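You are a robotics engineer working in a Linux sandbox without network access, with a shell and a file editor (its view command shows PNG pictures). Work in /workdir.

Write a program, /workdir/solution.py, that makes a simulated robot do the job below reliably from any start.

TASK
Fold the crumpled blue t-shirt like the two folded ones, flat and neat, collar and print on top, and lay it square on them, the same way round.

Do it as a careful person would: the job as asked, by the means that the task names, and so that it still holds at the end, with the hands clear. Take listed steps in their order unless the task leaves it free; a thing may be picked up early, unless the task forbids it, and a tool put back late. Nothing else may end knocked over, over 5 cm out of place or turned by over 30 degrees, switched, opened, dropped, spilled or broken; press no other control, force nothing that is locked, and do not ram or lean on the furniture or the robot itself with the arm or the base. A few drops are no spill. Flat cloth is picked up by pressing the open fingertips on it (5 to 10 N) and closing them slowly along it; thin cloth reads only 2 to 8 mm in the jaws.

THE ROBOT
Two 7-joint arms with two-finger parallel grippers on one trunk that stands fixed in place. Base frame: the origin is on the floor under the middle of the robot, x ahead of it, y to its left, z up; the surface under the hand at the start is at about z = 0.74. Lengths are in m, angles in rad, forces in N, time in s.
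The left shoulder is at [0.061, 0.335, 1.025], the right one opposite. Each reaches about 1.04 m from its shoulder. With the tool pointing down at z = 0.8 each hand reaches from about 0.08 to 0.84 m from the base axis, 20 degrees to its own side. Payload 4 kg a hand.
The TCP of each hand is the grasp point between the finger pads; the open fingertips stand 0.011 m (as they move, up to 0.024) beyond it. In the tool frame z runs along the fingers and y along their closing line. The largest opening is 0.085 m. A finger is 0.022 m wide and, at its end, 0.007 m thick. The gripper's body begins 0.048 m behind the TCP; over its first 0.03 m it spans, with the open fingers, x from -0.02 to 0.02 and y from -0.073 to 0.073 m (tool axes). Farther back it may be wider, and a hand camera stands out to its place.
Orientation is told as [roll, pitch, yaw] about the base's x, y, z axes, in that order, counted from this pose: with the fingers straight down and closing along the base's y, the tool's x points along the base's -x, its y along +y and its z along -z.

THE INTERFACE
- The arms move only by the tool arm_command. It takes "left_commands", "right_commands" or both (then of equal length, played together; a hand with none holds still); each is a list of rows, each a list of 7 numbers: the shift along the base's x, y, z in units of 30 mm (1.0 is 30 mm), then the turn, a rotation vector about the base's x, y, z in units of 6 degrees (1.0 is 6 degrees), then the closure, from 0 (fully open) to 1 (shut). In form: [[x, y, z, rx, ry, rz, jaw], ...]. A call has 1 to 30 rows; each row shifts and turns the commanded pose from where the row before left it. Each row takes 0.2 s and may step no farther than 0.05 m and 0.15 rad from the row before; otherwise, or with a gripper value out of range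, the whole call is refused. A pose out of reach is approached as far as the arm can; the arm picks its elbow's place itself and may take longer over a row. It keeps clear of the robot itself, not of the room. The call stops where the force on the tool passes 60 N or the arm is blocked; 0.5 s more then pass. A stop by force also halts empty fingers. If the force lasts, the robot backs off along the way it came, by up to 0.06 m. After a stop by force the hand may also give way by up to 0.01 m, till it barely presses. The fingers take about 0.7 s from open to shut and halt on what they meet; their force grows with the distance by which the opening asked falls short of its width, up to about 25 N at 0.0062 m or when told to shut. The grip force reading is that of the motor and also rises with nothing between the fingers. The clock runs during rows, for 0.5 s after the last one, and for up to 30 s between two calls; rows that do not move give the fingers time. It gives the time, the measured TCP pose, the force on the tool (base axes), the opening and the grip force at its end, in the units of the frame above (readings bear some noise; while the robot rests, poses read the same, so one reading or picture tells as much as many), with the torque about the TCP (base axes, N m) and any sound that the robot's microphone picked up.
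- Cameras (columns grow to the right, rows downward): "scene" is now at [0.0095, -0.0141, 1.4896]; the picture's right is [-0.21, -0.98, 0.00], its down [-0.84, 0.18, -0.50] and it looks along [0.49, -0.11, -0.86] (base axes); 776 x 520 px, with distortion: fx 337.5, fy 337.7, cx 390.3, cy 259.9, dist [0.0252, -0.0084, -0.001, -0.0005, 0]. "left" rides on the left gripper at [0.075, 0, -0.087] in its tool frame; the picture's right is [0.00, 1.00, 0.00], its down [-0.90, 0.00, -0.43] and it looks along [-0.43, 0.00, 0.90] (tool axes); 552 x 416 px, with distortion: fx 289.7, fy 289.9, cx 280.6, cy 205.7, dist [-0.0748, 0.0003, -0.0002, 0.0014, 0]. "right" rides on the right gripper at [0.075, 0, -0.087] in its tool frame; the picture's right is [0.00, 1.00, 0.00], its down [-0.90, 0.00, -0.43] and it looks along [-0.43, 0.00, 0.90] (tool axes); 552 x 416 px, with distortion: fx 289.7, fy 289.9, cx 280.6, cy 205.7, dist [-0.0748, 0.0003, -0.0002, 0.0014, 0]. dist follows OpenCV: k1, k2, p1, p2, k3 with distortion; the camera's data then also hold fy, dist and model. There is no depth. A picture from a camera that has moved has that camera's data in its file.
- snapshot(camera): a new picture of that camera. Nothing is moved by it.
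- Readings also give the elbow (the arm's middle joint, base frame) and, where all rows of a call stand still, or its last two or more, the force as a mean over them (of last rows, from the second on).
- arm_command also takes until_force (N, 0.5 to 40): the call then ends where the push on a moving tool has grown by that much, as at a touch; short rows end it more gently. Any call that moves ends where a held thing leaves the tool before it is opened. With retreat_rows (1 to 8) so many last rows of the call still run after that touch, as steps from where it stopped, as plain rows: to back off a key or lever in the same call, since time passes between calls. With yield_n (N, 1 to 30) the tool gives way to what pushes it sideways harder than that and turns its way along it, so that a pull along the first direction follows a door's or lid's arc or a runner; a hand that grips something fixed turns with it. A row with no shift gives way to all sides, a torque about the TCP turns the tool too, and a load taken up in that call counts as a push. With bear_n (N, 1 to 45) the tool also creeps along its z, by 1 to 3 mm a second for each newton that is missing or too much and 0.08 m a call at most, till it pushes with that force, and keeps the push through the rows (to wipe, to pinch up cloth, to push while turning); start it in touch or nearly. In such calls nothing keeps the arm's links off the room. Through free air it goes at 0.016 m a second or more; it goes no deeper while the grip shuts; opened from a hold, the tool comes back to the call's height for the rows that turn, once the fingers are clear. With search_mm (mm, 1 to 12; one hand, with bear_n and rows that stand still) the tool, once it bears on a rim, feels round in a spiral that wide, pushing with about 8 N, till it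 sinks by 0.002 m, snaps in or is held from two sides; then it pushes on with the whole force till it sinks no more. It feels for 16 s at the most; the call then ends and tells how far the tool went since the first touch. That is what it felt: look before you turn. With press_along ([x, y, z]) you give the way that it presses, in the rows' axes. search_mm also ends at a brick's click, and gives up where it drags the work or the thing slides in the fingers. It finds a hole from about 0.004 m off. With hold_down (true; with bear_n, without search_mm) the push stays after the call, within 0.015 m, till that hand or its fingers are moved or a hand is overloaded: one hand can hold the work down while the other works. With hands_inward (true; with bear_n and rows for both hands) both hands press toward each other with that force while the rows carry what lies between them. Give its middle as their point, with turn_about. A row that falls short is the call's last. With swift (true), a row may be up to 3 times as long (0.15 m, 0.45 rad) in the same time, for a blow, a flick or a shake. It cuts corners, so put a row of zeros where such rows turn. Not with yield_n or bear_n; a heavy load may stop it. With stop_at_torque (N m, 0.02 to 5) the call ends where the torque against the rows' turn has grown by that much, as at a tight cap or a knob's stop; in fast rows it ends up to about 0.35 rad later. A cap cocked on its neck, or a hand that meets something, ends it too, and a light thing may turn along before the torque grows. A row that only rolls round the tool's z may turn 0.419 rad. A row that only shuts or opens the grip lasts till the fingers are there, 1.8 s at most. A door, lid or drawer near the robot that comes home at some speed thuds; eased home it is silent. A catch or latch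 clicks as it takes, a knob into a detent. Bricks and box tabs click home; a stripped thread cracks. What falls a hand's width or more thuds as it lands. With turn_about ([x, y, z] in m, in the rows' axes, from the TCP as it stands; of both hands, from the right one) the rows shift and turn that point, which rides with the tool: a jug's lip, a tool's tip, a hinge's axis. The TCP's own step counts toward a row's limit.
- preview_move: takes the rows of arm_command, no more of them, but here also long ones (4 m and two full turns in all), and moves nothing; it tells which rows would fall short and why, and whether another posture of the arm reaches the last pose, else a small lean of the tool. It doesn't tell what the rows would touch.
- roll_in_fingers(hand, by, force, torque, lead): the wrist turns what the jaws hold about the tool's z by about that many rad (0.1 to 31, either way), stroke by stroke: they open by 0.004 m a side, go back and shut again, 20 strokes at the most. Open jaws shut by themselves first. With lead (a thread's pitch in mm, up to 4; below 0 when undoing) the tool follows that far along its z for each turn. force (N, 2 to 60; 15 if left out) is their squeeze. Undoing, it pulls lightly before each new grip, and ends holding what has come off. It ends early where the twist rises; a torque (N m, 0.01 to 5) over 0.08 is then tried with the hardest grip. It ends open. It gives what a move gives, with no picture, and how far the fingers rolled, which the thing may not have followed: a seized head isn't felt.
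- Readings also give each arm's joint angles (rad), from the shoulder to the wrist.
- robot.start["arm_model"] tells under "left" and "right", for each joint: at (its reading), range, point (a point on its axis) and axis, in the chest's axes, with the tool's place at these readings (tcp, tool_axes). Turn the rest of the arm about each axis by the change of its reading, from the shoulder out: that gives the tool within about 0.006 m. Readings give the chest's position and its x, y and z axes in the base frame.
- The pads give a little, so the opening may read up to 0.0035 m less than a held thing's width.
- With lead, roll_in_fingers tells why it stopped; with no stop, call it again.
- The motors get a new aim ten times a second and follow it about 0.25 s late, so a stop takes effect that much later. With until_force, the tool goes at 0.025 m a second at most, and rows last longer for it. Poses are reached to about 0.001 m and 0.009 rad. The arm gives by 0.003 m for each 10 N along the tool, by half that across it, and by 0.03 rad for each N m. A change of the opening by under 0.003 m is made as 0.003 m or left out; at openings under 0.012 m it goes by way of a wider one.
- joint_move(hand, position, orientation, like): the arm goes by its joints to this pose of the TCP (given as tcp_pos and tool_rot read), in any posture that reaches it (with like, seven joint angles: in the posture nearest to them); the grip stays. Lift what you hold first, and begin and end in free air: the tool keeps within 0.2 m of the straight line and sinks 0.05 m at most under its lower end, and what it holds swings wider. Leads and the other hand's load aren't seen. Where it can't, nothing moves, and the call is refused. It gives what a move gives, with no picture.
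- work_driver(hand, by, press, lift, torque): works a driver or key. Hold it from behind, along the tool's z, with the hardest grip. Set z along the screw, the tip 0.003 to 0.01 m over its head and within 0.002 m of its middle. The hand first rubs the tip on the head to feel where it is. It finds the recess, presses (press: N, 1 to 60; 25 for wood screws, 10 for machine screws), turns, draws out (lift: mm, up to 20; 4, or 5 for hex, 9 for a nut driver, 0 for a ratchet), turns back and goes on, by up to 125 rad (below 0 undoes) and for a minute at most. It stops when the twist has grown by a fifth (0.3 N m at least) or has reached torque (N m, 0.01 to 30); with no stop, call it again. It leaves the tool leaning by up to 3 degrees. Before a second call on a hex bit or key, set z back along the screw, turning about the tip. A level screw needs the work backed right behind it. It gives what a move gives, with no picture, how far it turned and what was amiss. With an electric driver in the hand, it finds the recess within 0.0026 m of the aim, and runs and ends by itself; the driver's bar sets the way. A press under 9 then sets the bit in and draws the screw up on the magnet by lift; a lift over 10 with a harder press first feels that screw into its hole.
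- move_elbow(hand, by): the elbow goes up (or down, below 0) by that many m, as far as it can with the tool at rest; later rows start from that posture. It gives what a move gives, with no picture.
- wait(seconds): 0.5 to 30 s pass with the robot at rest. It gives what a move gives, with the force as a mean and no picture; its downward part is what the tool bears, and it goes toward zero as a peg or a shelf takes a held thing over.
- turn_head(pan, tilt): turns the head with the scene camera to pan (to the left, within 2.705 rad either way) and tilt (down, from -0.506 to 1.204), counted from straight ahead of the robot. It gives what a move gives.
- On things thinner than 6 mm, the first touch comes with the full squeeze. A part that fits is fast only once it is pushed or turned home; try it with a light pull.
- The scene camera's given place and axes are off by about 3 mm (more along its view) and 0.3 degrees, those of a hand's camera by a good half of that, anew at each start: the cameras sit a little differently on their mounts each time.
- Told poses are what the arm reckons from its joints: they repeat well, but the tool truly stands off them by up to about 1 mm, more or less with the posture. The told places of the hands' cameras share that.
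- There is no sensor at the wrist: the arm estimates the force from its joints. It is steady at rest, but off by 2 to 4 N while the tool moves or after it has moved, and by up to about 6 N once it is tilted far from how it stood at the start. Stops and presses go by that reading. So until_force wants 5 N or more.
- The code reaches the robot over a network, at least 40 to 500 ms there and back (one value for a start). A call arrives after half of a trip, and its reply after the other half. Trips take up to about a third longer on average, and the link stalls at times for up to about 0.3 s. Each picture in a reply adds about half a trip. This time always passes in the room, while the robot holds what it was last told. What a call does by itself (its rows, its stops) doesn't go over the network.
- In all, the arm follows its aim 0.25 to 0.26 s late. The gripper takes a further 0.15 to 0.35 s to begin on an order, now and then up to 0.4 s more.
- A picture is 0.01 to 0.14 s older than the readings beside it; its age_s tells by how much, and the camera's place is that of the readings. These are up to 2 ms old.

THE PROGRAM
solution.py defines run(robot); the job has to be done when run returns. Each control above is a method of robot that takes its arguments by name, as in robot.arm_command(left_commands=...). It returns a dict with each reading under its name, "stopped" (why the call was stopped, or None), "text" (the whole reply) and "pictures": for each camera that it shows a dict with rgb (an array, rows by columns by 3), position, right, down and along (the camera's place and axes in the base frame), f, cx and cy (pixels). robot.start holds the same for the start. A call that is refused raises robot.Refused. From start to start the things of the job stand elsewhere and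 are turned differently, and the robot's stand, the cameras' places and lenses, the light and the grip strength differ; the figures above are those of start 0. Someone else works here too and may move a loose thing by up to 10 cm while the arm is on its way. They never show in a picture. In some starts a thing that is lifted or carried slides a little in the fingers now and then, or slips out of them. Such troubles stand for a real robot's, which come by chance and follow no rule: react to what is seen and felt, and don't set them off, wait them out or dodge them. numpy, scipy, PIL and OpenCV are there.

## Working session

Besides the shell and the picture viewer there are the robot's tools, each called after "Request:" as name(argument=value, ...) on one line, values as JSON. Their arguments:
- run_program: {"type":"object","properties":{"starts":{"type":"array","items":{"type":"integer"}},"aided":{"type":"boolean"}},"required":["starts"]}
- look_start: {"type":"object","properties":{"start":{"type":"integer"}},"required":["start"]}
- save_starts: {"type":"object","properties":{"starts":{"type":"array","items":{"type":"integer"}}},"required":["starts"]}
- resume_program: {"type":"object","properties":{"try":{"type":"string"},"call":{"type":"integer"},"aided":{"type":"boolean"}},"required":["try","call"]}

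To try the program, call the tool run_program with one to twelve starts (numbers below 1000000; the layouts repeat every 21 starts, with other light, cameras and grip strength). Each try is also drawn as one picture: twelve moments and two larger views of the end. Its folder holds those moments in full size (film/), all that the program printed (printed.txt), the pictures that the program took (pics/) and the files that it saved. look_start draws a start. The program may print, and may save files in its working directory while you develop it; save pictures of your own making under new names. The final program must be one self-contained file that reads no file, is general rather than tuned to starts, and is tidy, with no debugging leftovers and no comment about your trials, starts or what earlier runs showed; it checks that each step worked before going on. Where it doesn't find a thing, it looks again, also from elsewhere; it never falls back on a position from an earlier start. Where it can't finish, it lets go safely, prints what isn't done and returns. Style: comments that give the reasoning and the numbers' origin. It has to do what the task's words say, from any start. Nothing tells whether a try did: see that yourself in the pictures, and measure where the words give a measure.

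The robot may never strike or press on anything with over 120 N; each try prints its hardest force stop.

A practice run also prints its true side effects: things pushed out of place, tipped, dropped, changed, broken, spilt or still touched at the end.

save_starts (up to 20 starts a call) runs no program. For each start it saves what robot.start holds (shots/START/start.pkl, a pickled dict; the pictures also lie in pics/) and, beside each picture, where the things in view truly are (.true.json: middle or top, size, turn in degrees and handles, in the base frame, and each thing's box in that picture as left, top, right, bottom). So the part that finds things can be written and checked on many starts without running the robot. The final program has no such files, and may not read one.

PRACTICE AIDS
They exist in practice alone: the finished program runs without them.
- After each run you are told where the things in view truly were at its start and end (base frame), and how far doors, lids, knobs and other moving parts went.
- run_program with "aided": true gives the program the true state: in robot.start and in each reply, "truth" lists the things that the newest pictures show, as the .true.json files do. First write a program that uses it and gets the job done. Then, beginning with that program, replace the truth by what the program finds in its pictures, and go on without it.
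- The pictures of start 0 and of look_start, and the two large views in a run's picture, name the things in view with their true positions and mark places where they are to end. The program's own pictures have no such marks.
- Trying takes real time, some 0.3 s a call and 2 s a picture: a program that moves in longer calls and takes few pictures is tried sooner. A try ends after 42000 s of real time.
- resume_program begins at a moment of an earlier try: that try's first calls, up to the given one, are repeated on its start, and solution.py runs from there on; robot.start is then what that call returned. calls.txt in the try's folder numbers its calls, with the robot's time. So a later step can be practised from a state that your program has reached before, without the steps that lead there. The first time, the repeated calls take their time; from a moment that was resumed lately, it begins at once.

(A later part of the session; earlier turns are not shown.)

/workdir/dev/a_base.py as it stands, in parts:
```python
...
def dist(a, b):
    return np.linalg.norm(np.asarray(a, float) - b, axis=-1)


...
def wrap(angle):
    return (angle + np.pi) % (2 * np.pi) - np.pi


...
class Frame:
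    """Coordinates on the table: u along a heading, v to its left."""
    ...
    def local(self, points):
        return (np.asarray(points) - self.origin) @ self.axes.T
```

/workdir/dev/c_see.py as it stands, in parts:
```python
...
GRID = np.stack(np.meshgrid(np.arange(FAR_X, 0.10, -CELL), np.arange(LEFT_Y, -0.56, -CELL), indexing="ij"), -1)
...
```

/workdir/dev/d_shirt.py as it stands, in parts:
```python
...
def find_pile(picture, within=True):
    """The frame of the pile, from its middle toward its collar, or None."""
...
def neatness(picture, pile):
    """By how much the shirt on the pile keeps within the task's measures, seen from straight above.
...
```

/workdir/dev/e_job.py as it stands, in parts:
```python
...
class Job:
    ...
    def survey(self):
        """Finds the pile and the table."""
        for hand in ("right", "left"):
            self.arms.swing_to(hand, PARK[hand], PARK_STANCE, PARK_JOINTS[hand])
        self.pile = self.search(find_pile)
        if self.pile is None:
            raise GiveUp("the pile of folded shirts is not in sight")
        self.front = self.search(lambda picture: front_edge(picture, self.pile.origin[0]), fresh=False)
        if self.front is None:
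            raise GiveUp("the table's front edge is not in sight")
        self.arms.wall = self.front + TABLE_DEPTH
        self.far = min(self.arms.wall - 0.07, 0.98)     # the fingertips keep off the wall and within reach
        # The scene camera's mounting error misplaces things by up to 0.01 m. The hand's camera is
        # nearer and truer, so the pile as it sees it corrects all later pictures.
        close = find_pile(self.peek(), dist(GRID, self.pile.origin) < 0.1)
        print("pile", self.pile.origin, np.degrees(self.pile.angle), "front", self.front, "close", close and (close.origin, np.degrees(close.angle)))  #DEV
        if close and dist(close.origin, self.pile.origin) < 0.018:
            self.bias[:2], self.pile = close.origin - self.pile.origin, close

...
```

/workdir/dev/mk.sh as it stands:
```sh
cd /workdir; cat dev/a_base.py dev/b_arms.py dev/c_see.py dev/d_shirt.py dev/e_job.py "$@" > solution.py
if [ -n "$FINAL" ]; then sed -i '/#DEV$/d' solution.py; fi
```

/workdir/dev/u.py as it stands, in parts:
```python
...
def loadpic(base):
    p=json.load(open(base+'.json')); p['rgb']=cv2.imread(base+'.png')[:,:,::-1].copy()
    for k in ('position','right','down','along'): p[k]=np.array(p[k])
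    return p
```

```bash
cd /workdir && for f in fin.py load.py fake.py fake2.py t12.py t20.py t24.py t18.py log.sh; do echo "=== $f"; cat dev/$f; done; ls runs; ls runs/* | tail -30
```

```text
=== fin.py
"""For each run folder: open shirt, strip, and the end on the pile (hand camera, scene camera), with the truth in the pile's frame."""
exec(open('dev/load.py').read())
import ast,io,contextlib
def crop(p,frame,h,size,res,bright=True):
    n=(np.array(size)/res).astype(int); U,V=np.meshgrid((n[0]/2-np.arange(n[0]))*res,(n[1]/2-np.arange(n[1]))*res,indexing='ij')
    P=frame.world(np.stack([U,V],-1)); c,r=project(p,np.dstack([P,np.full(U.shape,TABLE+h)]))
    im=cv2.remap(p['rgb'],c.astype('f4'),r.astype('f4'),cv2.INTER_CUBIC)[:,:,::-1]
    g=max(np.percentile(im[...,0],80),1); return np.clip((im/g)**0.8*200,0,255).astype('u1').copy()
rows=[]
for d in sorted(sum([glob.glob(f'runs/{a}*') for a in sys.argv[1:]],[])):
    txt=open(d+'/printed.txt').read(); pics=sorted(glob.glob(d+'/pics/*scene.png'))
    pile=find_pile(loadpic(pics[1][:-4]),GRID[...,1]>0.05)
    T=re.findall(r"T pile (\[.*?\]) (\S+)",txt); ims=[]
    if T:
        c,yaw=max([(ast.literal_eval(a),float(b)) for a,b in T[-2:]],key=lambda t:t[0][2]); true=Frame(c[:2],np.radians(yaw+90))
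        m=re.findall(r"T (\[\[.*?\]\]) (\[.*?\]) (\S+) (\S+) box (.*)",txt)[-1]
        box=true.local(np.array(ast.literal_eval(m[4]))); own=np.array(ast.literal_eval(m[0]))
        print(d[5:],'seen pile',true.local(pile.origin).round(3),'top',m[3],'neck',true.local(np.array(ast.literal_eval(m[1]))).round(3),'box',box.round(3).tolist(),'own',np.c_[true.local(own),own[:,2]-0.782].round(3).tolist())
        pile=true
    flat=strip=None
    for f in pics[2:]:
        p=loadpic(f[:-4]); v=View(p,0.005); ps=pieces(v.cloth&(GRID[...,1]<0.1)&(GRID[...,1]>-0.53),0.03)
        if not ps: continue
        o=Outline(ps[0]); ext=np.ptp(o.points,axis=0)
        if o.area>0.112: flat=(p,o)
        with contextlib.redirect_stdout(io.StringIO()): h=find_half(v,Outline(pieces(v.cloth&~region(pile.world(rectangle(0.27,0.25)))&(GRID[...,1]>-0.53),0.001)[0]),60)
        if h: strip=(p,h)
    ims.append(crop(flat[0],Frame(flat[1].centre,0),0.005,(0.56,0.56),0.0014) if flat else np.zeros((400,400,3),'u1'))
    ims.append(crop(strip[0],Frame(Frame(strip[1][0],heading(strip[1][1]-strip[1][0])).world((0.1,0.1)),heading(strip[1][1]-strip[1][0])),0.005,(0.5,0.5),0.00125) if strip else np.zeros((400,400,3),'u1'))
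    hand=sorted(glob.glob(d+'/pics/*left.png'))[-1]
    for f in (hand,pics[-1]):
        im=crop(loadpic(f[:-4]),pile,0.06,(0.32,0.32),0.0008)
        cv2.rectangle(im,(200-118,200-143),(200+118,200+143),(0,0,255),1); ims.append(im)
    row=np.hstack([cv2.resize(i,(i.shape[1]*400//i.shape[0],400)) for i in ims]); cv2.putText(row,d[5:],(4,14),0,0.5,(0,0,255)); rows.append(row)
W=max(r.shape[1] for r in rows); cv2.imwrite('dev/m.jpg',np.vstack([np.pad(r,((0,0),(0,W-r.shape[1]),(0,0))) for r in rows]),[1,88])
=== load.py
import sys,glob,json,time,pickle,re; sys.path.insert(0,'dev')
exec(''.join(open(f'dev/{n}.py').read() for n in ('a_base','b_arms','c_see','d_shirt')))
from u import loadpic
np.set_printoptions(suppress=True,precision=4,linewidth=200)
def px(q): return cells(q).round().astype(int)
=== fake.py
"""Dry run: a kinematic stand-in that replays saved pictures, to catch coding errors. usage: fake.py start pic1 pic2 ..."""
import sys,pickle,glob,numpy as np,copy; sys.path.insert(0,'dev'); sys.path.insert(0,'.')
from u import loadpic
from scipy.spatial.transform import Rotation as R
from kin import Arm,DOWN
import os
P,K=(3,0.2) if os.environ.get('M','3')=='3' else (1,0.03)
class Refused(Exception): pass
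class Fake:
    Refused=Refused
    def __init__(s,k,pics):
        s.start=pickle.load(open(f'shots/{k}/start.pkl','rb')); s.s={a:b for a,b in s.start.items() if a!='pictures'}; s.s['text']=''; s.s['stopped']=None; s.pics=pics
        s.arm={h:Arm(s.start['arm_model'][h]) for h in ('left','right')}
    def arm_command(s,**kw):
        for h in ('left','right'):
            rows=kw.get(h+'_commands')
            if rows is None: continue
            assert 1<=len(rows)<=30
            a=s.arm[h]; half=np.diff(a.rng)[:,0]/2; mid=a.rng.mean(1); log=[]
            for r in rows:
                lim=3 if kw.get('swift') else 1
                assert np.linalg.norm(r[:3])*0.03<=0.05*lim and np.linalg.norm(r[3:6])*np.radians(6)<=0.15*lim,r
                for _ in range(2):
                    s.s[h+'_tcp_pos']=np.array(s.s[h+'_tcp_pos'])+np.array(r[:3])*0.015
                    rr=R.from_rotvec(np.array(r[3:6])*np.radians(3))*R.from_euler('xyz',s.s[h+'_tool_rot']); s.s[h+'_tool_rot']=rr.as_euler('xyz')
                    a.q=a.solve(a.q,s.s[h+'_tcp_pos'],rr.as_matrix()@DOWN,k=K,ref=lambda q:-np.sign(q-mid)*np.abs((q-mid)/half)**P/half*9,n=4)
                    x,_,_,pts=a.fk(a.q); log.append((pts[3,1],abs(a.q[1]),np.linalg.norm(x-s.s[h+'_tcp_pos']),np.max((np.abs(a.q-mid)/half)[[0,1,2,4,5,6]]),pts[3,0]))
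                s.s[h+'_elbow']=pts[3]; s.s[h+'_joint angles']=list(a.q)
                if os.environ.get('V')==h: print('        ',np.round(a.q,2),'w',np.round(pts[5],2),'e',np.round(pts[3],2))
                s.s[h+'_opening']=max(0.004,0.085*(1-r[6]))
            n=len(rows); log=np.array(log); w=[]
            if h=='left' and log[:,0].max()>0.33: w.append(f'elbow y {log[:,0].max():.2f}')
            if log[:,1].min()<0.2: w.append(f'j2 {log[:,1].min():.2f}')
            if log[:,2].max()>0.004: w.append(f'short {log[:,2].max():.3f} row {log[:,2].argmax()//2}')
            if log[:,3].max()>0.85: w.append(f'limit {log[:,3].max():.2f}')
            if log[:,4].min()<0.08: w.append(f'elbow x {log[:,4].min():.2f}')
            if w: print('     WARN',h,*w)
        s.s['time_s']=round(s.s['time_s']+0.2*n+1,1)
        return dict(s.s)
    def joint_move(s,hand,position,orientation,like=None):
        s.s[hand+'_tcp_pos']=np.array(position); s.s[hand+'_tool_rot']=orientation; a=s.arm[hand]; a.q=a.solve(np.array(like,float),np.array(position),R.from_euler('xyz',orientation).as_matrix()@DOWN,n=40); print('q',a.q); return dict(s.s)
    def turn_head(s,**k): return dict(s.s)
    def wait(s,**k): return dict(s.s)
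    def snapshot(s,camera):
        f=s.pics.pop(0) if len(s.pics)>1 else s.pics[0]
        return dict(s.s,pictures={camera:loadpic(f[:-4])})
import solution
solution.run(Fake(int(sys.argv[1]),sys.argv[2:]))
=== fake2.py
"""Kinematic check of the folding steps on synthetic geometry."""
src=open('dev/fake.py').read().split('import solution')[0]; exec(src)
import solution as S, json, io, contextlib, types
np.set_printoptions(suppress=True,precision=2,linewidth=200)
FR={k:f for f,ks in {.19:(0,1,10,11,15,18),.246:(9,12),.29:(2,3,6,7,8,13,14,17),.39:(4,16,19),.496:(5,)}.items() for k in ks}
def seg(p,q,n=6): return p+np.linspace(0,1,n)[:,None]*(q-p)
class F2(Fake):
    def arm_command(s,**kw):
        n=max(len(kw.get(h+'_commands',[])) for h in S.HANDS); clear=9; W=set()
        for i in range(n):
            b=io.StringIO()
            with contextlib.redirect_stdout(b): r=Fake.arm_command(s,**{k:(v[i:i+1] if k.endswith('commands') else v) for k,v in kw.items()})
            for l in b.getvalue().split('\n'):
                if l.strip(): W.add(re.sub(r' row \d+','',l.strip()[5:]))
            B=[]
            for h in S.HANDS:
                x,Rm,_,pts=s.arm[h].fk(s.arm[h].q); z=Rm[:,2]; tip=x+S.TIP*z
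                B.append(np.vstack([tip-S.HAND_BALLS[:,:1]*z+S.HAND_BALLS[:,1:2]*Rm[:,0],pts[5]+np.array([.33,.67,1])[:,None]*(pts[3]-pts[5]),pts[3]+np.array([.25,.5])[:,None]*(pts[1]-pts[3])]))
            clear=min(clear,(S.cdist(*B)-S.BALL_RADII[:,None]-S.BALL_RADII).min())
        fr=sys._getframe(1); names=[]
        while fr: names.append(fr.f_code.co_name); fr=fr.f_back
        if W or clear<0.02 or os.environ.get('A'): print('   ',[n for n in names if n not in('run','play','<module>')][:2],'clear',round(clear,3),sorted(W)[-3:])
        return r
import re
for k in map(int,sys.argv[1:]):
  for side in (-1,1):
    f=F2(k,[f'shots/{k}/pics/000_scene.png']); job=S.Job(f); job.front=FR[k]; job.arms.wall=job.front+0.7; job.far=min(job.arms.wall-0.07,0.98)
    with contextlib.redirect_stdout(io.StringIO()):
        for h in ('right','left'): job.arms.swing_to(h,S.PARK[h],S.PARK_STANCE,S.PARK_JOINTS[h])
    job.pile=S.find_pile(job.snapshot()); job.follow_pile=lambda p:None; print(k,'side',side,'pile',job.pile.origin,round(np.degrees(job.pile.angle)))
    near=max(job.front+0.04,0.31)
    job.pinch_corners=lambda c: job.pinch({h:x.point for h,x in c.items()},dict.fromkeys(S.HANDS,0.),free=True)
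    job.view=types.SimpleNamespace(ink=np.ones(99,bool)); sh=types.SimpleNamespace(mask=np.ones(99,bool),centre=np.array([near+0.35,-0.2]))
    C=lambda p: S.Corner(np.array(p),None,0,0)
    job.lay_by_side(sh,C((near+0.15,-0.21-side*0.14)),C((near+0.17,-0.21+side*0.16)))
    frame=S.Frame((near+0.2,-0.21-side*0.2),side*1.33)
    job.halve(list(frame.world([(0.2,0.141),(0.2,-0.141)])))
    if side==1: continue
    half=job.half_place(); print('   half',half.origin)
    job.fold_onto_pile(list(half.world([(0.014,-0.1),(0.176,-0.11)])))
    job.robot.snapshot=lambda camera:dict(pictures={camera:None}); job.peek()
=== t12.py
exec(open('dev/load.py').read())
ims=[]
for d in sorted(sum([glob.glob(f'runs/{a}*') for a in sys.argv[1:]],[])):
    for f in sorted(glob.glob(d+'/pics/*scene.png'))[2:]:
        p=loadpic(f[:-4]); v=View(p,0.005); ps=pieces(v.cloth&(GRID[...,1]<0.07)&(GRID[...,1]>-0.53),0.11)
        if not ps: continue
        o=Outline(ps[0]); print(f); e=find_waist(v,o,1e9)
        im=np.ascontiguousarray(v.rgb[...,::-1])
        if e is not None: cv2.line(im,px(e[0]),px(e[1]),(0,0,255),1)
        c,r=px(o.centre); im=np.pad(im,((150,150),(150,150),(0,0)))[r:r+300,c:c+300]; cv2.putText(im,f[5:16]+f[-13:-10],(2,12),0,0.4,(0,0,255)); ims.append(im)
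while len(ims)%6: ims.append(ims[0]*0)
cv2.imwrite('dev/m.jpg',np.vstack([np.hstack(ims[i:i+6]) for i in range(0,len(ims),6)]))
=== t20.py
exec(open('dev/load.py').read())
for d in sorted(glob.glob('runs/01[4578]*')):
    t=open(d+'/printed.txt').read(); import ast
    T=re.findall(r"T pile (\[.*?\]) (\S+)",t)[:2]
    c,yaw=max([(ast.literal_eval(a),float(b)) for a,b in T],key=lambda t:t[0][2]); true=Frame(c[:2],np.radians(yaw+90))
    p=find_pile(loadpic(sorted(glob.glob(d+'/pics/*scene.png'))[1][:-4])); print(d,true.local(p.origin),round(np.degrees(wrap(p.angle-true.angle)),1))
=== t24.py
exec(open('dev/load.py').read())
import io,contextlib
def sc(view,within,R=0.041):
    light = (np.clip(view.light - 1, 0, 2) / 2 + ~view.blue) * view.cloth
    size = int(0.06 / CELL)
    off_rim = np.abs(CELL * np.hypot(*np.mgrid[-size:size + 1, -size:size + 1]) - R)
    rim, beside = off_rim < 0.003, np.abs(off_rim - 0.009) < 0.002
    score = cv2.filter2D(light.astype("f4"), -1, (rim / rim.sum() - beside / beside.sum()).astype("f4"))*within
    return round(float(score.max()),2)
for d in sorted(sum([glob.glob(f'runs/{a}*') for a in sys.argv[1:]],[])):
    pics=sorted(glob.glob(d+'/pics/*scene.png')); pile=find_pile(loadpic(pics[1][:-4]),GRID[...,1]>0.05); last=None
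    for f in pics[2:]:
        v=View(loadpic(f[:-4]),0.005); ps=pieces(v.cloth&~region(pile.world(rectangle(0.27,0.25)))&(GRID[...,1]>-0.53),0.03)
        if not ps: continue
        o=Outline(ps[0]); b=io.StringIO()
        with contextlib.redirect_stdout(b): h=find_half(v,o,60)
        if h is None or (last is not None and dist(last,h[0])<0.003): continue
        last=h[0]; print(f[5:].replace('/pics',''),sc(v,o.mask),b.getvalue().split('seen')[1].strip())
=== t18.py
exec(open('dev/load.py').read())
ims=[]
for d in sorted(sum([glob.glob(f'runs/{a}*') for a in sys.argv[1:]],[])):
    pics=sorted(glob.glob(d+'/pics/*scene.png')); pile=find_pile(loadpic(pics[1][:-4]),GRID[...,1]>0.05)
    f=sorted(glob.glob(d+'/pics/*left.png'))[-1]; p=loadpic(f[:-4]); v=View(p,PILE_HEIGHT+0.02)
    print(d,find_wheel(v,dist(GRID,pile.origin)<0.15),lies_square(p,pile))
    c,r=px(pile.origin); sl=np.s_[max(r-100,0):r+100,c-100:c+100]
    m=np.dstack([v.blue,v.cloth,v.ink]).astype('u1')*200
    ims.append(np.hstack([cv2.resize(p['rgb'][...,::-1],(530,400)),cv2.resize(v.rgb[sl][...,::-1],(400,400)),cv2.resize(m[sl],(400,400))]))
cv2.imwrite('dev/m.jpg',np.vstack(ims))
=== log.sh
# log.sh RUN : compact log
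for d in runs/$1_start*; do echo "=== $d"; grep -v '^ *$' $d/printed.txt | grep -vE '^     T|snapshot|joint_move swing_to<survey|turn_head' | awk '/^     [lr] /{for(i=1;i<=NF;i++) if($i=="o"&&$(i+1)<0.015) printf " %s:%s/%s",$1,$(i+1),$(i+2); next} {printf "\n%s", substr($0,1,170)}' | sed 's/arm_command //; s/play<//; s/<work//; s/\[[0-9]*s t=/[/; s/the force on the tool changed.*as [a-z]*//'; echo; done
002_start0
003_start0
003_start2
003_start3
003_start5
004_start0
004_start4
005_start0
005_start1
005_start10
005_start11
005_start2
005_start3
005_start4
005_start5
005_start6
005_start7
005_start8
005_start9
006_start1
006_start2
006_start4
006_start5
007_start0
007_start10
007_start4
007_start5
008_start12
008_start18
008_start19
008_start5
009_start0
009_start12
009_start19
009_start5
010_start12
011_start0
012_start10
012_start16
012_start3
012_start9
013_start10
013_start16
013_start5
013_start9
014_start10
014_start16
014_start5
014_start9
015_start13
015_start18
015_start5
015_start9
016_start18
017_start18
017_start19
017_start5
017_start9
018_start18
018_start19
018_start5
018_start9
019_start0
019_start13
019_start19
019_start7
calls.txt
film
film.png
pics
printed.txt
solution.py

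runs/019_start13:
calls.txt
film
film.png
pics
printed.txt
solution.py

runs/019_start19:
calls.txt
film
film.png
pics
printed.txt
solution.py

runs/019_start7:
calls.txt
film
film.png
pics
printed.txt
solution.py
```

```bash
cd /workdir && sed -i 's/^def px(q).*/def px(q): return tuple(np.round(([LEFT_Y,FAR_X]-np.asarray(q)[::-1])\/CELL).astype(int).tolist())/' dev/load.py && sed -i 's/rectangle(0.27,0.25)/rectangle(np.array([0.27,0.25]))/' dev/fin.py dev/t24.py && cat > dev/t25.py <<'EOF'
"""neatness margins on the hand pictures"""
exec(open('dev/load.py').read())
import ast
for d in sorted(sum([glob.glob(f'runs/{a}*') for a in sys.argv[1:]],[])):
    t=open(d+'/printed.txt').read(); T=re.findall(r"T pile (\[.*?\]) (\S+)",t)[:2]
    c,yaw=max([(ast.literal_eval(a),float(b)) for a,b in T],key=lambda t:t[0][2]); true=Frame(c[:2],np.radians(yaw+90))
    for f in sorted(glob.glob(d+'/pics/*left.png'))[1:]:
        print(f[5:],end=' '); print('  ->',round(neatness(loadpic(f[:-4]),true),4))
EOF
python3 dev/t25.py 015 018 019; python3 dev/t24.py 018 019; python3 dev/t12.py 018 019; python3 dev/t20.py
```

```text
015_start13/pics/042_left.png packet u -0.115 0.109 v -0.121 0.119 wheel [-0.0086 -0.0051] margins [-26  16  24  14  19  17  -2   4   1  10]
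  -> -0.0261
015_start18/pics/042_left.png packet u -0.119 0.124 v -0.09 0.122 wheel [0.0071 0.0109] margins [ 1 14 20 13 15 18 21  9 -3 11]
  -> -0.0026
015_start5/pics/042_left.png packet u -0.122 0.117 v -0.1 0.124 wheel [0.0118 0.0024] margins [-10  13  18  10  22  21  19   6  -5   7]
  -> -0.0103
015_start9/pics/043_left.png packet u -0.113 0.117 v -0.091 0.106 wheel [ 0.0031 -0.0031] margins [17 22 23 12 23 15 21 14 13  9]
  -> 0.0093
018_start18/pics/041_left.png packet u -0.111 0.116 v -0.103 0.095 wheel [ 0.0159 -0.0051] margins [16  9 21 13 24 18 16 14 24 12]
  -> 0.0091
018_start19/pics/041_left.png packet u -0.112 0.124 v -0.115 0.088 wheel [ 0.0184 -0.0196] margins [12  5 22 11 16 18  5 14 18 10]
  -> 0.0049
018_start5/pics/045_left.png packet u -0.121 0.119 v -0.11 0.092 wheel [ 0.0124 -0.0219] margins [11  3 19  9 20 21  9 14 23 14]
  -> 0.0031
018_start9/pics/041_left.png packet u -0.111 0.124 v -0.112 0.095 wheel [ 0.0182 -0.0178] margins [ 7  7 21 10 15 20  8 11 24 11]
  -> 0.0068
019_start0/pics/052_left.png packet u -0.126 0.118 v -0.1 0.098 wheel [0.003 0.003] margins [10 22 13  8 22 18 19 14 22 13]
  -> 0.008
019_start13/pics/052_left.png packet u -0.133 0.103 v -0.097 0.1 wheel [-0.0029  0.0099] margins [16 15  7  5 14 20 22 13 19 13]
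  -> 0.0052
019_start19/pics/051_left.png packet u -0.122 0.121 v -0.103 0.092 wheel [0.0102 0.0021] margins [12 15 18 10 19 21 16 15 23 14]
  -> 0.0102
019_start7/pics/050_left.png packet u -0.117 0.117 v -0.105 0.107 wheel [0.004 0.002] margins [ 2 21 23 11 22 16 14 13 13 14]
  -> 0.0023
018_start18/031_scene.png 1.17 [ 0.0836  0.0024  0.2238 -0.0108 -0.0004  0.0894  0.1555  0.1589] error 1.6 area 0.0746
018_start19/031_scene.png 1.14 [ 0.088   0.0075  0.2345 -0.0068 -0.005   0.0925  0.1542  0.1614] error 2.4 area 0.0743
018_start5/031_scene.png 0.57 [ 0.0883  0.0064  0.2372 -0.0155 -0.0019  0.0862  0.1586  0.1551] error 4.3 area 0.0765
018_start9/031_scene.png 1.27 [ 0.0852  0.004   0.2263 -0.0092 -0.0071  0.0946  0.1582  0.159 ] error 1.2 area 0.0755
019_start0/031_scene.png 0.75 [ 0.0867  0.0032  0.2341 -0.0036 -0.0089  0.0924  0.1589  0.1606] error 1.4 area 0.0778
019_start13/031_scene.png 1.17 [ 0.0815  0.0009  0.2245 -0.0122  0.0001  0.091   0.1632  0.154 ] error 1.9 area 0.0739
019_start19/031_scene.png 1.26 [ 0.0896  0.0032  0.2359 -0.0067 -0.001   0.0978  0.1603  0.1609] error 1.8 area 0.0786
019_start7/031_scene.png 1.25 [ 0.0875  0.0041  0.2318 -0.0078 -0.0039  0.0861  0.1611  0.1591] error 1.8 area 0.0766
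runs/018_start18/pics/025_scene.png
waist [[0.6491620276466806, -0.1376073472040386], [0.37976755189841577, -0.20370451808773826]] -76.2 seen [ 0.2774  0.1342  0.0026  0.002   0.0769 -0.0056  0.0364] error 0.4
runs/018_start19/pics/025_scene.png
waist [[0.7674626887300652, -0.12039936304191043], [0.4978113309881267, -0.20204726728969222]] -73.2 seen [ 0.2817  0.1299  0.0025  0.0019  0.0771 -0.0045 -0.0334] error 0.7
runs/018_start5/pics/025_scene.png
waist [[0.8671416488747261, -0.1315380909562475], [0.6017770041525209, -0.1973293698253561]] -76.1 seen [ 0.2734  0.1315  0.0026  0.0022  0.0796  0.0053 -0.0072] error 0.5
runs/018_start9/pics/025_scene.png
waist [[0.6365216333504021, -0.1208494695947858], [0.36972646260856096, -0.20270200494922397]] -72.9 seen [ 0.2791  0.1292  0.002   0.0024  0.0808 -0.0035  0.0181] error 0.7
runs/019_start0/pics/025_scene.png
waist [[0.6394723495651906, -0.13120289768340135], [0.3776460820262728, -0.2042631306998512]] -74.4 seen [ 0.2718  0.1317  0.0031  0.0035  0.0761 -0.0023  0.0236] error 1.1
runs/019_start13/pics/025_scene.png
waist [[0.6577257616739408, -0.13513195194818672], [0.4018232239759633, -0.20051894421146416]] -75.7 seen [ 0.2641  0.1275  0.0026  0.0017  0.0839 -0.0078  0.0364] error 2.7
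runs/019_start19/pics/025_scene.png
waist [[0.774502439638151, -0.13853371596848624], [0.5058358258317793, -0.20572022888336905]] -76.0 seen [ 0.2769  0.1328  0.0023  0.0026  0.0803  0.0016 -0.0154] error 0.2
runs/019_start7/pics/025_scene.png
waist [[0.6778959949308488, -0.1392404109212159], [0.40708511818008286, -0.20538167232969817]] -76.3 seen [ 0.2788  0.137   0.0017  0.0023  0.0773 -0.0042  0.0426] error 0.5
runs/014_start10 [0.0008 0.0021] -1.5
runs/014_start16 [-0.0041 -0.0019] -0.4
runs/014_start5 [-0.0017  0.003 ] -0.7
runs/014_start9 [0.0067 0.0033] -0.9
runs/015_start13 [ 0.0017 -0.0007] -0.5
runs/015_start18 [-0.0009  0.0034] -0.5
runs/015_start5 [-0.0017  0.003 ] -0.7
runs/015_start9 [0.006  0.0031] -1.2
runs/017_start18 [-0.0009  0.0034] -0.4
runs/017_start19 [-0.0009 -0.0007] -0.5
runs/017_start5 [-0.0017  0.003 ] -0.7
runs/017_start9 [0.006  0.0031] -1.2
runs/018_start18 [-0.0009  0.0034] -0.5
runs/018_start19 [-0.0009 -0.0008] -0.6
runs/018_start5 [-0.0012  0.0031] -0.4
runs/018_start9 [0.006  0.0032] -1.2
```

```bash
cd /workdir && cat shots/0/pics/000_scene.true.json | head -c 1500; cat > dev/t26.py <<'EOF'
exec(open('dev/load.py').read())
for k in list(range(20))+list(range(21,41)):
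    T=json.load(open(f'shots/{k}/pics/000_scene.true.json')); T=T if isinstance(T,list) else T.get('things',T)
    P=[t for t in T if 'folded' in t.get('name','')]
    if not P: continue
    t=max(P,key=lambda t:t['centre'][2]); true=Frame(t['centre'][:2],np.radians(t['yaw']+90))
    out=[]
    for cam in ('left','scene'):
        p=find_pile(loadpic(f'shots/{k}/pics/000_{cam}'),dist(GRID,true.origin)<0.1)
        out.append(p and (true.local(p.origin).round(4).tolist(),round(float(np.degrees(wrap(p.angle-true.angle))),1)))
    print(k,*out)
EOF
python3 dev/t26.py
```

```text
{"time_s": 0.0, "things": [{"name": "blue t-shirt", "centre": [0.405, -0.12, 0.765], "corners": [[0.524, -0.055, 0.745], [0.408, 0.009, 0.761], [0.322, -0.183, 0.751], [0.385, -0.237, 0.758]], "top_z": 0.813, "own_corners": [[0.338, -0.109, 0.742], [0.399, -0.144, 0.767], [0.397, -0.037, 0.741], [0.37, -0.192, 0.741]], "lies_open": 0.21, "neck": [0.487, -0.061, 0.741], "box": [346, 232, 451, 303]}, {"name": "folded blue t-shirt", "centre": [0.44, 0.208, 0.771], "size": [0.189, 0.229, 0.021], "yaw": -90.0, "tilt": 0, "foot_top_z": [0.761, 0.782], "box": [220, 237, 301, 327]}, {"name": "folded blue t-shirt", "centre": [0.439, 0.199, 0.75], "size": [0.189, 0.229, 0.021], "yaw": -92.0, "tilt": 0, "foot_top_z": [0.738, 0.762], "box": [228, 247, 303, 331]}]}0 ([0.004, 0.0014], -0.2) ([-0.004, 0.0033], -0.3)
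1 ([0.0039, -0.0025], -0.4) ([0.0031, 0.0082], -0.1)
2 ([0.0024, -0.0015], -1.1) ([-0.0021, 0.0002], -0.7)
3 ([0.0029, -0.0001], 0.4) ([-0.004, 0.0006], -0.0)
4 ([0.003, -0.0025], -0.4) ([-0.0033, -0.0025], -0.4)
5 ([0.0004, -0.0002], -0.9) ([-0.0018, 0.0037], -0.6)
6 ([0.0049, -0.0009], 0.1) ([0.001, 0.0028], -0.0)
7 ([0.0018, -0.0017], -0.2) ([0.0013, 0.0019], -0.0)
8 ([-0.0027, -0.0017], -1.2) ([-0.0042, -0.006], -0.4)
9 None ([0.0044, 0.0047], -1.1)
10 ([0.001, 0.0016], -1.3) ([-0.0002, 0.0004], -1.5)
11 ([-0.0005, -0.0021], -0.6) ([0.0077, -0.001], -0.3)
12 ([-0.0002, -0.0022], 0.0) ([0.0021, 0.0041], 0.8)
13 ([0.0003, 0.0039], -0.8) ([0.0024, 0.0011], -0.5)
14 ([0.0037, -0.0007], -0.9) ([0.0046, 0.0052], -0.7)
15 ([0.0028, 0.0005], -0.4) ([0.0036, 0.0017], -0.2)
16 ([0.001, 0.0017], -0.6) ([-0.0048, -0.0015], -0.2)
17 ([0.0004, -0.0002], -0.6) ([-0.0011, 0.0022], -0.6)
18 None ([-0.0003, 0.0033], -0.6)
19 ([-0.0001, 0.0017], -0.9) ([-0.0009, -0.001], -0.9)
21 ([0.0016, -0.0029], -0.2) ([0.0007, 0.0049], 0.3)
22 ([0.0013, 0.0012], -0.2) ([-0.0052, -0.0025], -0.2)
23 ([-0.0001, 0.0011], -1.1) ([-0.007, -0.0014], -0.5)
24 ([0.0029, -0.0007], 0.3) ([-0.0042, 0.001], -0.4)
25 ([0.0018, -0.0022], -1.0) ([-0.0008, -0.004], -0.8)
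26 ([-0.0026, -0.0024], -0.8) ([-0.0026, -0.0005], -0.1)
27 ([0.0018, 0.0001], 0.4) ([-0.0018, -0.0001], 0.8)
28 ([0.0026, 0.0009], 1.3) ([-0.0084, -0.001], -0.6)
29 ([-0.0014, -0.0055], -1.3) ([-0.004, 0.0022], -1.0)
30 ([-0.0013, -0.0012], -1.4) ([0.0053, -0.0032], -1.0)
31 ([0.0037, -0.0006], -1.2) ([0.0015, -0.0004], -1.2)
32 ([0.0006, -0.0013], -0.5) ([-0.0057, 0.0047], -0.3)
33 ([0.0018, -0.0023], 0.0) ([-0.0029, -0.0038], 0.2)
34 ([-0.0032, 0.0028], -1.2) ([-0.0, 0.0028], -1.0)
35 ([-0.0001, -0.0007], -0.9) ([-0.0081, 0.0097], -0.4)
36 ([0.0005, -0.0018], -0.6) ([-0.0059, 0.0026], -0.1)
37 ([-0.0024, -0.0026], -1.2) ([0.0028, -0.0064], -0.3)
38 ([0.0013, 0.0015], -0.0) ([0.0056, -0.0001], 0.5)
39 ([-0.0008, 0.0042], 3.8) ([0.004, 0.0054], -0.0)
40 ([0.0027, -0.0028], -0.8) ([0.0005, -0.0009], -0.2)
```

```bash
cd /workdir && python3 - <<'EOF'
s=open('dev/e_job.py').read()
s=s.replace("if close and dist(close.origin, self.pile.origin) < 0.018:","if close and dist(close.origin, self.pile.origin) < 0.018 and abs(close.angle - self.pile.angle) < 0.05:")
open('dev/e_job.py','w').write(s)
EOF
sh dev/mk.sh; time python3 dev/fake2.py 0 1 2 4 5 6 7 8 15 19 2>&1 | cut -c1-220; ls runs/019_start0/pics/*.png
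```

```text
0 side -1 pile [0.44 0.21] 0
side lay -1.0 ink 99 span 0.3006659275674582
   half [ 0.45 -0.05]
    ['call', 'fold_onto_pile'] clear 0.048 ['left limit 0.93', 'right limit 0.85', 'right limit 0.86']
0 side 1 pile [0.44 0.21] 0
side lay -1.0 ink 99 span 0.30066592756745814
    ['call', 'park'] clear 0.117 ['right elbow x 0.05', 'right elbow x 0.07']
1 side -1 pile [0.53 0.23] -10
side lay -1.0 ink 99 span 0.3006659275674582
   half [ 0.45 -0.05]
    ['call', 'fold_onto_pile'] clear 0.049 ['left limit 0.88', 'left limit 0.89', 'left limit 0.90']
1 side 1 pile [0.53 0.23] -10
side lay -1.0 ink 99 span 0.30066592756745814
    ['call', 'park'] clear 0.117 ['right elbow x 0.05', 'right elbow x 0.07']
2 side -1 pile [0.53 0.2 ] -4
side lay -1.0 ink 99 span 0.3006659275674582
   half [ 0.45 -0.07]
    ['call', 'fold_onto_pile'] clear 0.048 ['left limit 0.85', 'left limit 0.86']
2 side 1 pile [0.53 0.2 ] -4
side lay -1.0 ink 99 span 0.30066592756745814
    ['call', 'park'] clear 0.118 ['right elbow x 0.06', 'right elbow x 0.07']
4 side -1 pile [0.71 0.19] -19
side lay -1.0 ink 99 span 0.3006659275674582
   half [ 0.5 -0.1]
4 side 1 pile [0.71 0.19] -19
side lay -1.0 ink 99 span 0.30066592756745814
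    ['call', 'park'] clear 0.137 ['right elbow x 0.06', 'right elbow x 0.08']
5 side -1 pile [0.68 0.25] 7
side lay -1.0 ink 99 span 0.30067125762003943
   half [ 0.61 -0.04]
5 side 1 pile [0.68 0.25] 7
side lay -1.0 ink 99 span 0.3006753236530411
    ['call', 'halve'] clear 0.15 ['left elbow y 0.34']
    ['call', 'park'] clear 0.152 ['left elbow y 0.35', 'left elbow y 0.36', 'left elbow y 0.37']
6 side -1 pile [0.52 0.22] -24
side lay -1.0 ink 99 span 0.3006659275674582
   half [ 0.45 -0.08]
    ['call', 'fold_onto_pile'] clear 0.046 ['left limit 0.87', 'left limit 0.88', 'left limit 0.89']
6 side 1 pile [0.52 0.22] -24
side lay -1.0 ink 99 span 0.30066592756745814
    ['call', 'park'] clear 0.118 ['right elbow x 0.06', 'right elbow x 0.08']
7 side -1 pile [0.48 0.25] -9
side lay -1.0 ink 99 span 0.3006659275674582
   half [ 0.45 -0.04]
    ['call', 'fold_onto_pile'] clear 0.048 ['left limit 0.88', 'left limit 0.89', 'left limit 0.90']
7 side 1 pile [0.48 0.25] -9
side lay -1.0 ink 99 span 0.30066592756745814
    ['call', 'park'] clear 0.118 ['right elbow x 0.05', 'right elbow x 0.06', 'right elbow x 0.07']
8 side -1 pile [0.63 0.23] -19
side lay -1.0 ink 99 span 0.3006659275674582
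   half [ 0.45 -0.06]
    ['call', 'fold_onto_pile'] clear 0.05 ['left limit 0.85', 'left limit 0.86', 'left limit 0.87']
8 side 1 pile [0.63 0.23] -19
side lay -1.0 ink 99 span 0.30066592756745814
    ['call', 'park'] clear 0.118 ['right elbow x 0.05', 'right elbow x 0.07']
15 side -1 pile [0.53 0.21] -6
side lay -1.0 ink 99 span 0.3006659275674582
   half [ 0.45 -0.06]
    ['call', 'fold_onto_pile'] clear 0.046 ['left limit 0.85', 'left limit 0.86', 'left limit 0.87']
15 side 1 pile [0.53 0.21] -6
side lay -1.0 ink 99 span 0.30066592756745814
    ['call', 'park'] clear 0.117 ['right elbow x 0.06', 'right elbow x 0.07']
19 side -1 pile [0.62 0.2 ] -29
side lay -1.0 ink 99 span 0.3006659275674582
   half [ 0.5 -0.1]
    ['call', 'fold_onto_pile'] clear 0.052 ['left limit 0.85', 'left limit 0.86']
19 side 1 pile [0.62 0.2 ] -29
side lay -1.0 ink 99 span 0.30066592756745814
    ['call', 'park'] clear 0.137 ['right elbow x 0.06', 'right elbow x 0.07']
runs/019_start0/pics/000_left.png
runs/019_start0/pics/000_right.png
runs/019_start0/pics/000_scene.png
runs/019_start0/pics/006_scene.png
runs/019_start0/pics/010_scene.png
runs/019_start0/pics/017_scene.png
runs/019_start0/pics/019_scene.png
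runs/019_start0/pics/025_scene.png
runs/019_start0/pics/031_scene.png
runs/019_start0/pics/035_scene.png
runs/019_start0/pics/042_right.png
runs/019_start0/pics/048_right.png
runs/019_start0/pics/052_left.png
runs/019_start0/pics/054_scene.png
real	0m58.540s
user	0m48.786s
sys	0m8.640s
```

```bash
cd /workdir && V=left python3 - <<'EOF' 2>&1 | awk '/5 side 1/{f=1} f' | tail -90 | cut -c1-150
import sys,re
sys.argv=['x','5']
src=open('dev/fake2.py').read().replace("with contextlib.redirect_stdout(b): r=","if 1: r=")
exec(src)
EOF
P=runs/019_start0/pics; python3 dev/fake.py 0 $P/006_scene.png $P/000_left.png $P/006_scene.png $P/010_scene.png $P/017_scene.png $P/019_scene.png $P/025_scene.png $P/031_scene.png $P/035_scene.png $P/054_scene.png $P/052_left.png 2>&1 | grep -vE '^     [lr] ' | cut -c1-200
```

```text
         [ 0.57  0.85  0.18  0.82  0.02  0.43 -0.59] w [0.61 0.02 1.27] e [0.33 0.16 1.3 ]
         [ 0.55  0.88  0.18  0.75  0.01  0.33 -0.59] w [0.62 0.03 1.27] e [0.34 0.16 1.29]
         [ 0.53  0.93  0.18  0.65 -0.01  0.24 -0.6 ] w [0.64 0.03 1.27] e [0.36 0.16 1.28]
         [ 0.49  1.03  0.18  0.45 -0.03  0.2  -0.6 ] w [0.66 0.03 1.27] e [0.38 0.16 1.24]
         [ 0.49  1.01  0.15  0.48 -0.04  0.23 -0.57] w [0.66 0.03 1.28] e [0.38 0.17 1.25]
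         [ 0.48  1.    0.12  0.5  -0.06  0.25 -0.54] w [0.66 0.04 1.28] e [0.38 0.17 1.25]
         [ 0.52  0.9   0.15  0.71 -0.06  0.24 -0.56] w [0.63 0.03 1.27] e [0.35 0.17 1.28]
         [ 0.57  0.85  0.18  0.86 -0.06  0.27 -0.58] w [0.61 0.03 1.26] e [0.33 0.16 1.3 ]
         [ 0.61  0.81  0.2   0.96 -0.06  0.31 -0.61] w [0.59 0.02 1.26] e [0.31 0.16 1.31]
         [ 0.65  0.79  0.22  1.04 -0.05  0.36 -0.63] w [0.57 0.01 1.24] e [0.3  0.15 1.32]
         [ 0.69  0.78  0.24  1.1  -0.05  0.42 -0.65] w [0.56 0.   1.23] e [0.29 0.15 1.32]
         [ 0.72  0.78  0.24  1.14 -0.05  0.49 -0.67] w [ 0.55 -0.01  1.22] e [0.29 0.14 1.32]
         [ 0.74  0.8   0.24  1.17 -0.06  0.55 -0.69] w [ 0.54 -0.02  1.2 ] e [0.29 0.13 1.32]
         [ 0.76  0.83  0.23  1.19 -0.06  0.61 -0.71] w [ 0.53 -0.03  1.18] e [0.29 0.12 1.31]
         [ 0.78  0.86  0.22  1.2  -0.07  0.68 -0.73] w [ 0.53 -0.04  1.15] e [0.29 0.11 1.3 ]
         [ 0.8   0.88  0.21  1.25 -0.09  0.7  -0.76] w [ 0.51 -0.05  1.13] e [0.29 0.1  1.29]
         [ 0.83  0.9   0.19  1.29 -0.11  0.71 -0.8 ] w [ 0.5  -0.06  1.11] e [0.29 0.09 1.29]
         [ 0.85  0.92  0.18  1.33 -0.13  0.73 -0.83] w [ 0.48 -0.07  1.08] e [0.29 0.08 1.28]
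         [ 0.84  0.92  0.17  1.33 -0.13  0.73 -0.84] w [ 0.48 -0.07  1.08] e [0.29 0.08 1.28]
         [ 0.85  0.88  0.18  1.31 -0.12  0.79 -0.84] w [ 0.48 -0.07  1.11] e [0.28 0.09 1.29]
         [ 0.85  0.8   0.19  1.25 -0.11  0.92 -0.85] w [ 0.48 -0.07  1.17] e [0.26 0.11 1.32]
         [ 0.75  0.68  0.2   1.28 -0.05  0.98 -0.71] w [ 0.5  -0.01  1.23] e [0.26 0.15 1.35]
         [ 0.64  0.59  0.2   1.24 -0.    1.05 -0.54] w [0.52 0.06 1.29] e [0.25 0.19 1.37]
         [ 0.52  0.54  0.21  1.14  0.02  1.14 -0.36] w [0.55 0.12 1.35] e [0.25 0.23 1.39]
         [ 0.59  0.62  0.16  1.19  0.02  1.   -0.35] w [0.54 0.06 1.29] e [0.27 0.2  1.37]
         [ 0.66  0.73  0.12  1.18  0.03  0.88 -0.34] w [0.54 0.   1.23] e [0.29 0.16 1.34]
         [ 0.72  0.87  0.09  1.11  0.05  0.78 -0.32] w [ 0.53 -0.06  1.17] e [0.31 0.12 1.3 ]
         [ 0.78  1.03  0.06  0.98  0.07  0.73 -0.28] w [ 0.53 -0.11  1.11] e [0.32 0.08 1.24]
         [ 0.78  1.09  0.06  1.    0.07  0.64 -0.29] w [ 0.53 -0.11  1.06] e [0.33 0.07 1.22]
         [ 0.78  1.11  0.06  1.01  0.07  0.62 -0.29] w [ 0.53 -0.11  1.05] e [0.33 0.07 1.21]
         [ 0.78  1.11  0.06  1.01  0.08  0.61 -0.29] w [ 0.53 -0.11  1.05] e [0.33 0.07 1.21]
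         [ 0.78  1.11  0.06  1.01  0.08  0.62 -0.3 ] w [ 0.53 -0.11  1.05] e [0.33 0.07 1.21]
         [ 0.78  1.11  0.06  1.01  0.08  0.61 -0.3 ] w [ 0.53 -0.11  1.05] e [0.33 0.07 1.21]
         [ 0.78  1.11  0.06  1.01  0.08  0.62 -0.3 ] w [ 0.53 -0.11  1.05] e [0.33 0.07 1.21]
         [ 0.78  1.11  0.06  1.01  0.08  0.62 -0.3 ] w [ 0.53 -0.11  1.05] e [0.33 0.07 1.21]
         [ 0.78  1.11  0.06  1.01  0.08  0.62 -0.3 ] w [ 0.53 -0.11  1.05] e [0.33 0.07 1.21]
         [ 0.78  1.11  0.06  1.01  0.08  0.62 -0.3 ] w [ 0.53 -0.11  1.05] e [0.33 0.07 1.21]
         [ 0.74  1.05  0.01  0.98  0.06  0.71 -0.25] w [ 0.54 -0.11  1.1 ] e [0.33 0.09 1.24]
         [ 0.7   0.99 -0.03  0.92  0.03  0.82 -0.21] w [ 0.55 -0.1   1.15] e [0.33 0.11 1.25]
         [ 0.67  0.96 -0.06  0.84  0.    0.95 -0.18] w [ 0.56 -0.09  1.2 ] e [0.33 0.12 1.27]
         [ 0.65  0.94 -0.09  0.72 -0.03  1.1  -0.15] w [ 0.57 -0.08  1.25] e [0.33 0.13 1.27]
         [ 0.63  0.93 -0.09  0.73  0.01  1.1  -0.02] w [ 0.57 -0.07  1.25] e [0.33 0.14 1.28]
         [ 0.62  0.92 -0.09  0.74  0.05  1.09  0.11] w [ 0.57 -0.06  1.26] e [0.33 0.14 1.28]
         [ 0.61  0.9  -0.09  0.75  0.08  1.09  0.25] w [ 0.58 -0.05  1.26] e [0.33 0.15 1.29]
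         [ 0.58  0.9  -0.11  0.74  0.1   1.08  0.4 ] w [ 0.59 -0.04  1.26] e [0.34 0.15 1.29]
         [ 0.55  0.9  -0.12  0.74  0.12  1.06  0.54] w [ 0.59 -0.03  1.26] e [0.34 0.16 1.29]
         [ 0.52  0.91 -0.13  0.73  0.14  1.04  0.69] w [ 0.6  -0.02  1.27] e [0.35 0.17 1.28]
         [ 0.51  0.91 -0.13  0.73  0.17  1.    0.83] w [ 0.61 -0.01  1.26] e [0.35 0.17 1.28]
         [ 0.5   0.92 -0.14  0.72  0.21  0.95  0.96] w [ 0.61 -0.    1.26] e [0.36 0.18 1.28]
         [ 0.48  0.93 -0.14  0.72  0.24  0.9   1.09] w [0.62 0.   1.26] e [0.36 0.18 1.28]
         [ 0.45  0.93 -0.17  0.74  0.25  0.83  1.19] w [0.63 0.01 1.25] e [0.37 0.19 1.28]
         [ 0.42  0.94 -0.21  0.75  0.27  0.75  1.3 ] w [0.63 0.02 1.24] e [0.37 0.2  1.27]
         [ 0.39  0.96 -0.26  0.75  0.29  0.68  1.4 ] w [0.64 0.03 1.23] e [0.38 0.21 1.27]
         [ 0.35  0.98 -0.31  0.75  0.33  0.62  1.51] w [0.65 0.04 1.22] e [0.39 0.22 1.26]
         [ 0.35  1.   -0.32  0.75  0.39  0.54  1.56] w [0.65 0.04 1.21] e [0.39 0.21 1.26]
         [ 0.35  1.02 -0.34  0.75  0.46  0.47  1.61] w [0.65 0.04 1.2 ] e [0.4  0.21 1.25]
         [ 0.35  1.05 -0.35  0.74  0.55  0.39  1.65] w [0.66 0.04 1.18] e [0.4  0.21 1.24]
         [ 0.35  1.08 -0.34  0.72  0.64  0.33  1.67] w [0.66 0.03 1.17] e [0.41 0.21 1.23]
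         [ 0.36  1.1  -0.37  0.7   0.68  0.38  1.66] w [0.66 0.03 1.16] e [0.41 0.2  1.22]
         [ 0.36  1.13 -0.39  0.68  0.7   0.44  1.66] w [0.67 0.02 1.15] e [0.42 0.2  1.21]
         [ 0.33  1.12 -0.45  0.69  0.7   0.53  1.71] w [0.67 0.03 1.16] e [0.42 0.21 1.21]
         [ 0.31  1.12 -0.51  0.69  0.68  0.62  1.75] w [0.67 0.03 1.16] e [0.42 0.22 1.21]
         [ 0.29  1.13 -0.55  0.68  0.67  0.71  1.79] w [0.67 0.04 1.16] e [0.43 0.23 1.21]
         [ 0.24  1.09 -0.55  0.83  0.68  0.66  1.74] w [0.66 0.06 1.15] e [0.42 0.25 1.22]
         [ 0.2   1.06 -0.55  0.96  0.7   0.62  1.7 ] w [0.65 0.07 1.13] e [0.42 0.26 1.23]
         [ 0.17  1.04 -0.56  1.07  0.72  0.59  1.67] w [0.63 0.09 1.12] e [0.42 0.28 1.24]
         [ 0.13  1.02 -0.56  1.17  0.75  0.56  1.64] w [0.62 0.1  1.1 ] e [0.41 0.29 1.25]
         [ 0.1   1.01 -0.56  1.26  0.77  0.53  1.61] w [0.61 0.11 1.09] e [0.41 0.3  1.25]
         [ 0.07  1.01 -0.57  1.34  0.79  0.51  1.58] w [0.6  0.13 1.07] e [0.41 0.31 1.25]
         [ 0.03  1.02 -0.6   1.38  0.8   0.52  1.59] w [0.59 0.14 1.07] e [0.42 0.33 1.25]
         [-0.01  1.03 -0.63  1.41  0.8   0.53  1.61] w [0.59 0.15 1.06] e [0.42 0.34 1.25]
     WARN left elbow y 0.34
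         [-0.01  1.03 -0.64  1.41  0.82  0.54  1.6 ] w [0.59 0.15 1.06] e [0.42 0.34 1.24]
     WARN left elbow y 0.34
         [-0.06  0.96 -0.68  1.48  0.81  0.56  1.59] w [0.57 0.17 1.09] e [0.4  0.36 1.27]
     WARN left elbow y 0.36
         [-0.1   0.89 -0.77  1.43  0.76  0.69  1.65] w [0.57 0.17 1.15] e [0.38 0.37 1.29]
     WARN left elbow y 0.37
         [-0.07  0.84 -0.73  1.42  0.68  0.73  1.41] w [0.57 0.16 1.17] e [0.37 0.36 1.31]
     WARN left elbow y 0.36
         [-0.03  0.78 -0.66  1.4   0.6   0.77  1.19] w [0.57 0.16 1.2 ] e [0.35 0.35 1.33]
     WARN left elbow y 0.35
         [ 0.02  0.73 -0.59  1.37  0.51  0.81  0.96] w [0.56 0.15 1.22] e [0.34 0.33 1.34]
     WARN left elbow y 0.34
         [ 0.07  0.68 -0.51  1.34  0.44  0.85  0.73] w [0.56 0.15 1.24] e [0.32 0.32 1.35]
         [ 0.13  0.64 -0.42  1.31  0.37  0.91  0.5 ] w [0.56 0.14 1.26] e [0.31 0.3  1.36]
         [ 0.19  0.61 -0.33  1.27  0.31  0.96  0.27] w [0.56 0.14 1.29] e [0.3  0.29 1.37]
         [ 0.25  0.58 -0.25  1.23  0.27  1.02  0.02] w [0.55 0.13 1.31] e [0.28 0.28 1.38]
         [ 0.31  0.56 -0.16  1.18  0.23  1.09 -0.22] w [0.55 0.13 1.33] e [0.27 0.27 1.38]
         [ 0.37  0.54 -0.07  1.13  0.2   1.15 -0.47] w [0.55 0.12 1.35] e [0.26 0.26 1.39]
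q [-0.16072018  0.4536628  -0.02362216  1.34193374 -0.04504021  0.99975254
  0.15891333]
q [ 0.44579586  0.53890116  0.07409544  1.13603156  0.10141057  1.1444393
 -0.41531221]
pile [0.43466655 0.21124351] -0.15136060479440547 front 0.18599999999999905 close (array([0.44399978, 0.20937724]), np.float64(-0.2068747471385715))
pile now (array([0.44399995, 0.20955988]), np.float64(0.1009044677789153))
     WARN right limit 0.87
     WARN left limit 0.86
     WARN left limit 0.87
span 0.525
     WARN left limit 0.86
pile now (array([0.44333262, 0.20911273]), np.float64(-0.37176201822396526))
side lay -1.0 ink 146 span 0.3062280043158035
pile now (array([0.44399983, 0.20939308]), np.float64(-0.1801821702870463))
waist [[0.6492072243233072, -0.13294397521413753], [0.38732870279583775, -0.20604250388827366]] -74.4 seen [ 0.27188923  0.131724    0.00303093  0.00355202  0.07604923 -0.00281786
  0.02581139] error 1.1
pile now (array([0.44399981, 0.20938638]), np.float64(-0.1914655587990358))
half [ 0.44112167 -0.02856483] -39.0 seen [ 0.08623166  0.00393843  0.2335747  -0.00250111 -0.0091466   0.0905937
  0.15918383  0.16126228] error 1.5 area 0.0778
pile now (array([0.44399997, 0.20945768]), np.float64(-0.07132127519571548))
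     WARN left limit 0.90
     WARN right limit 0.85
packet u -0.13 0.114 v -0.101 0.097 wheel [-0.00100541  0.00149638] margins [10 24  9  8 25 18 18 14 23 13]
The shirt is on the pile, with 8 mm to spare.
```

```bash
cd /workdir && sh dev/mk.sh dev/z_debug.py
```

```text
(no output)
```

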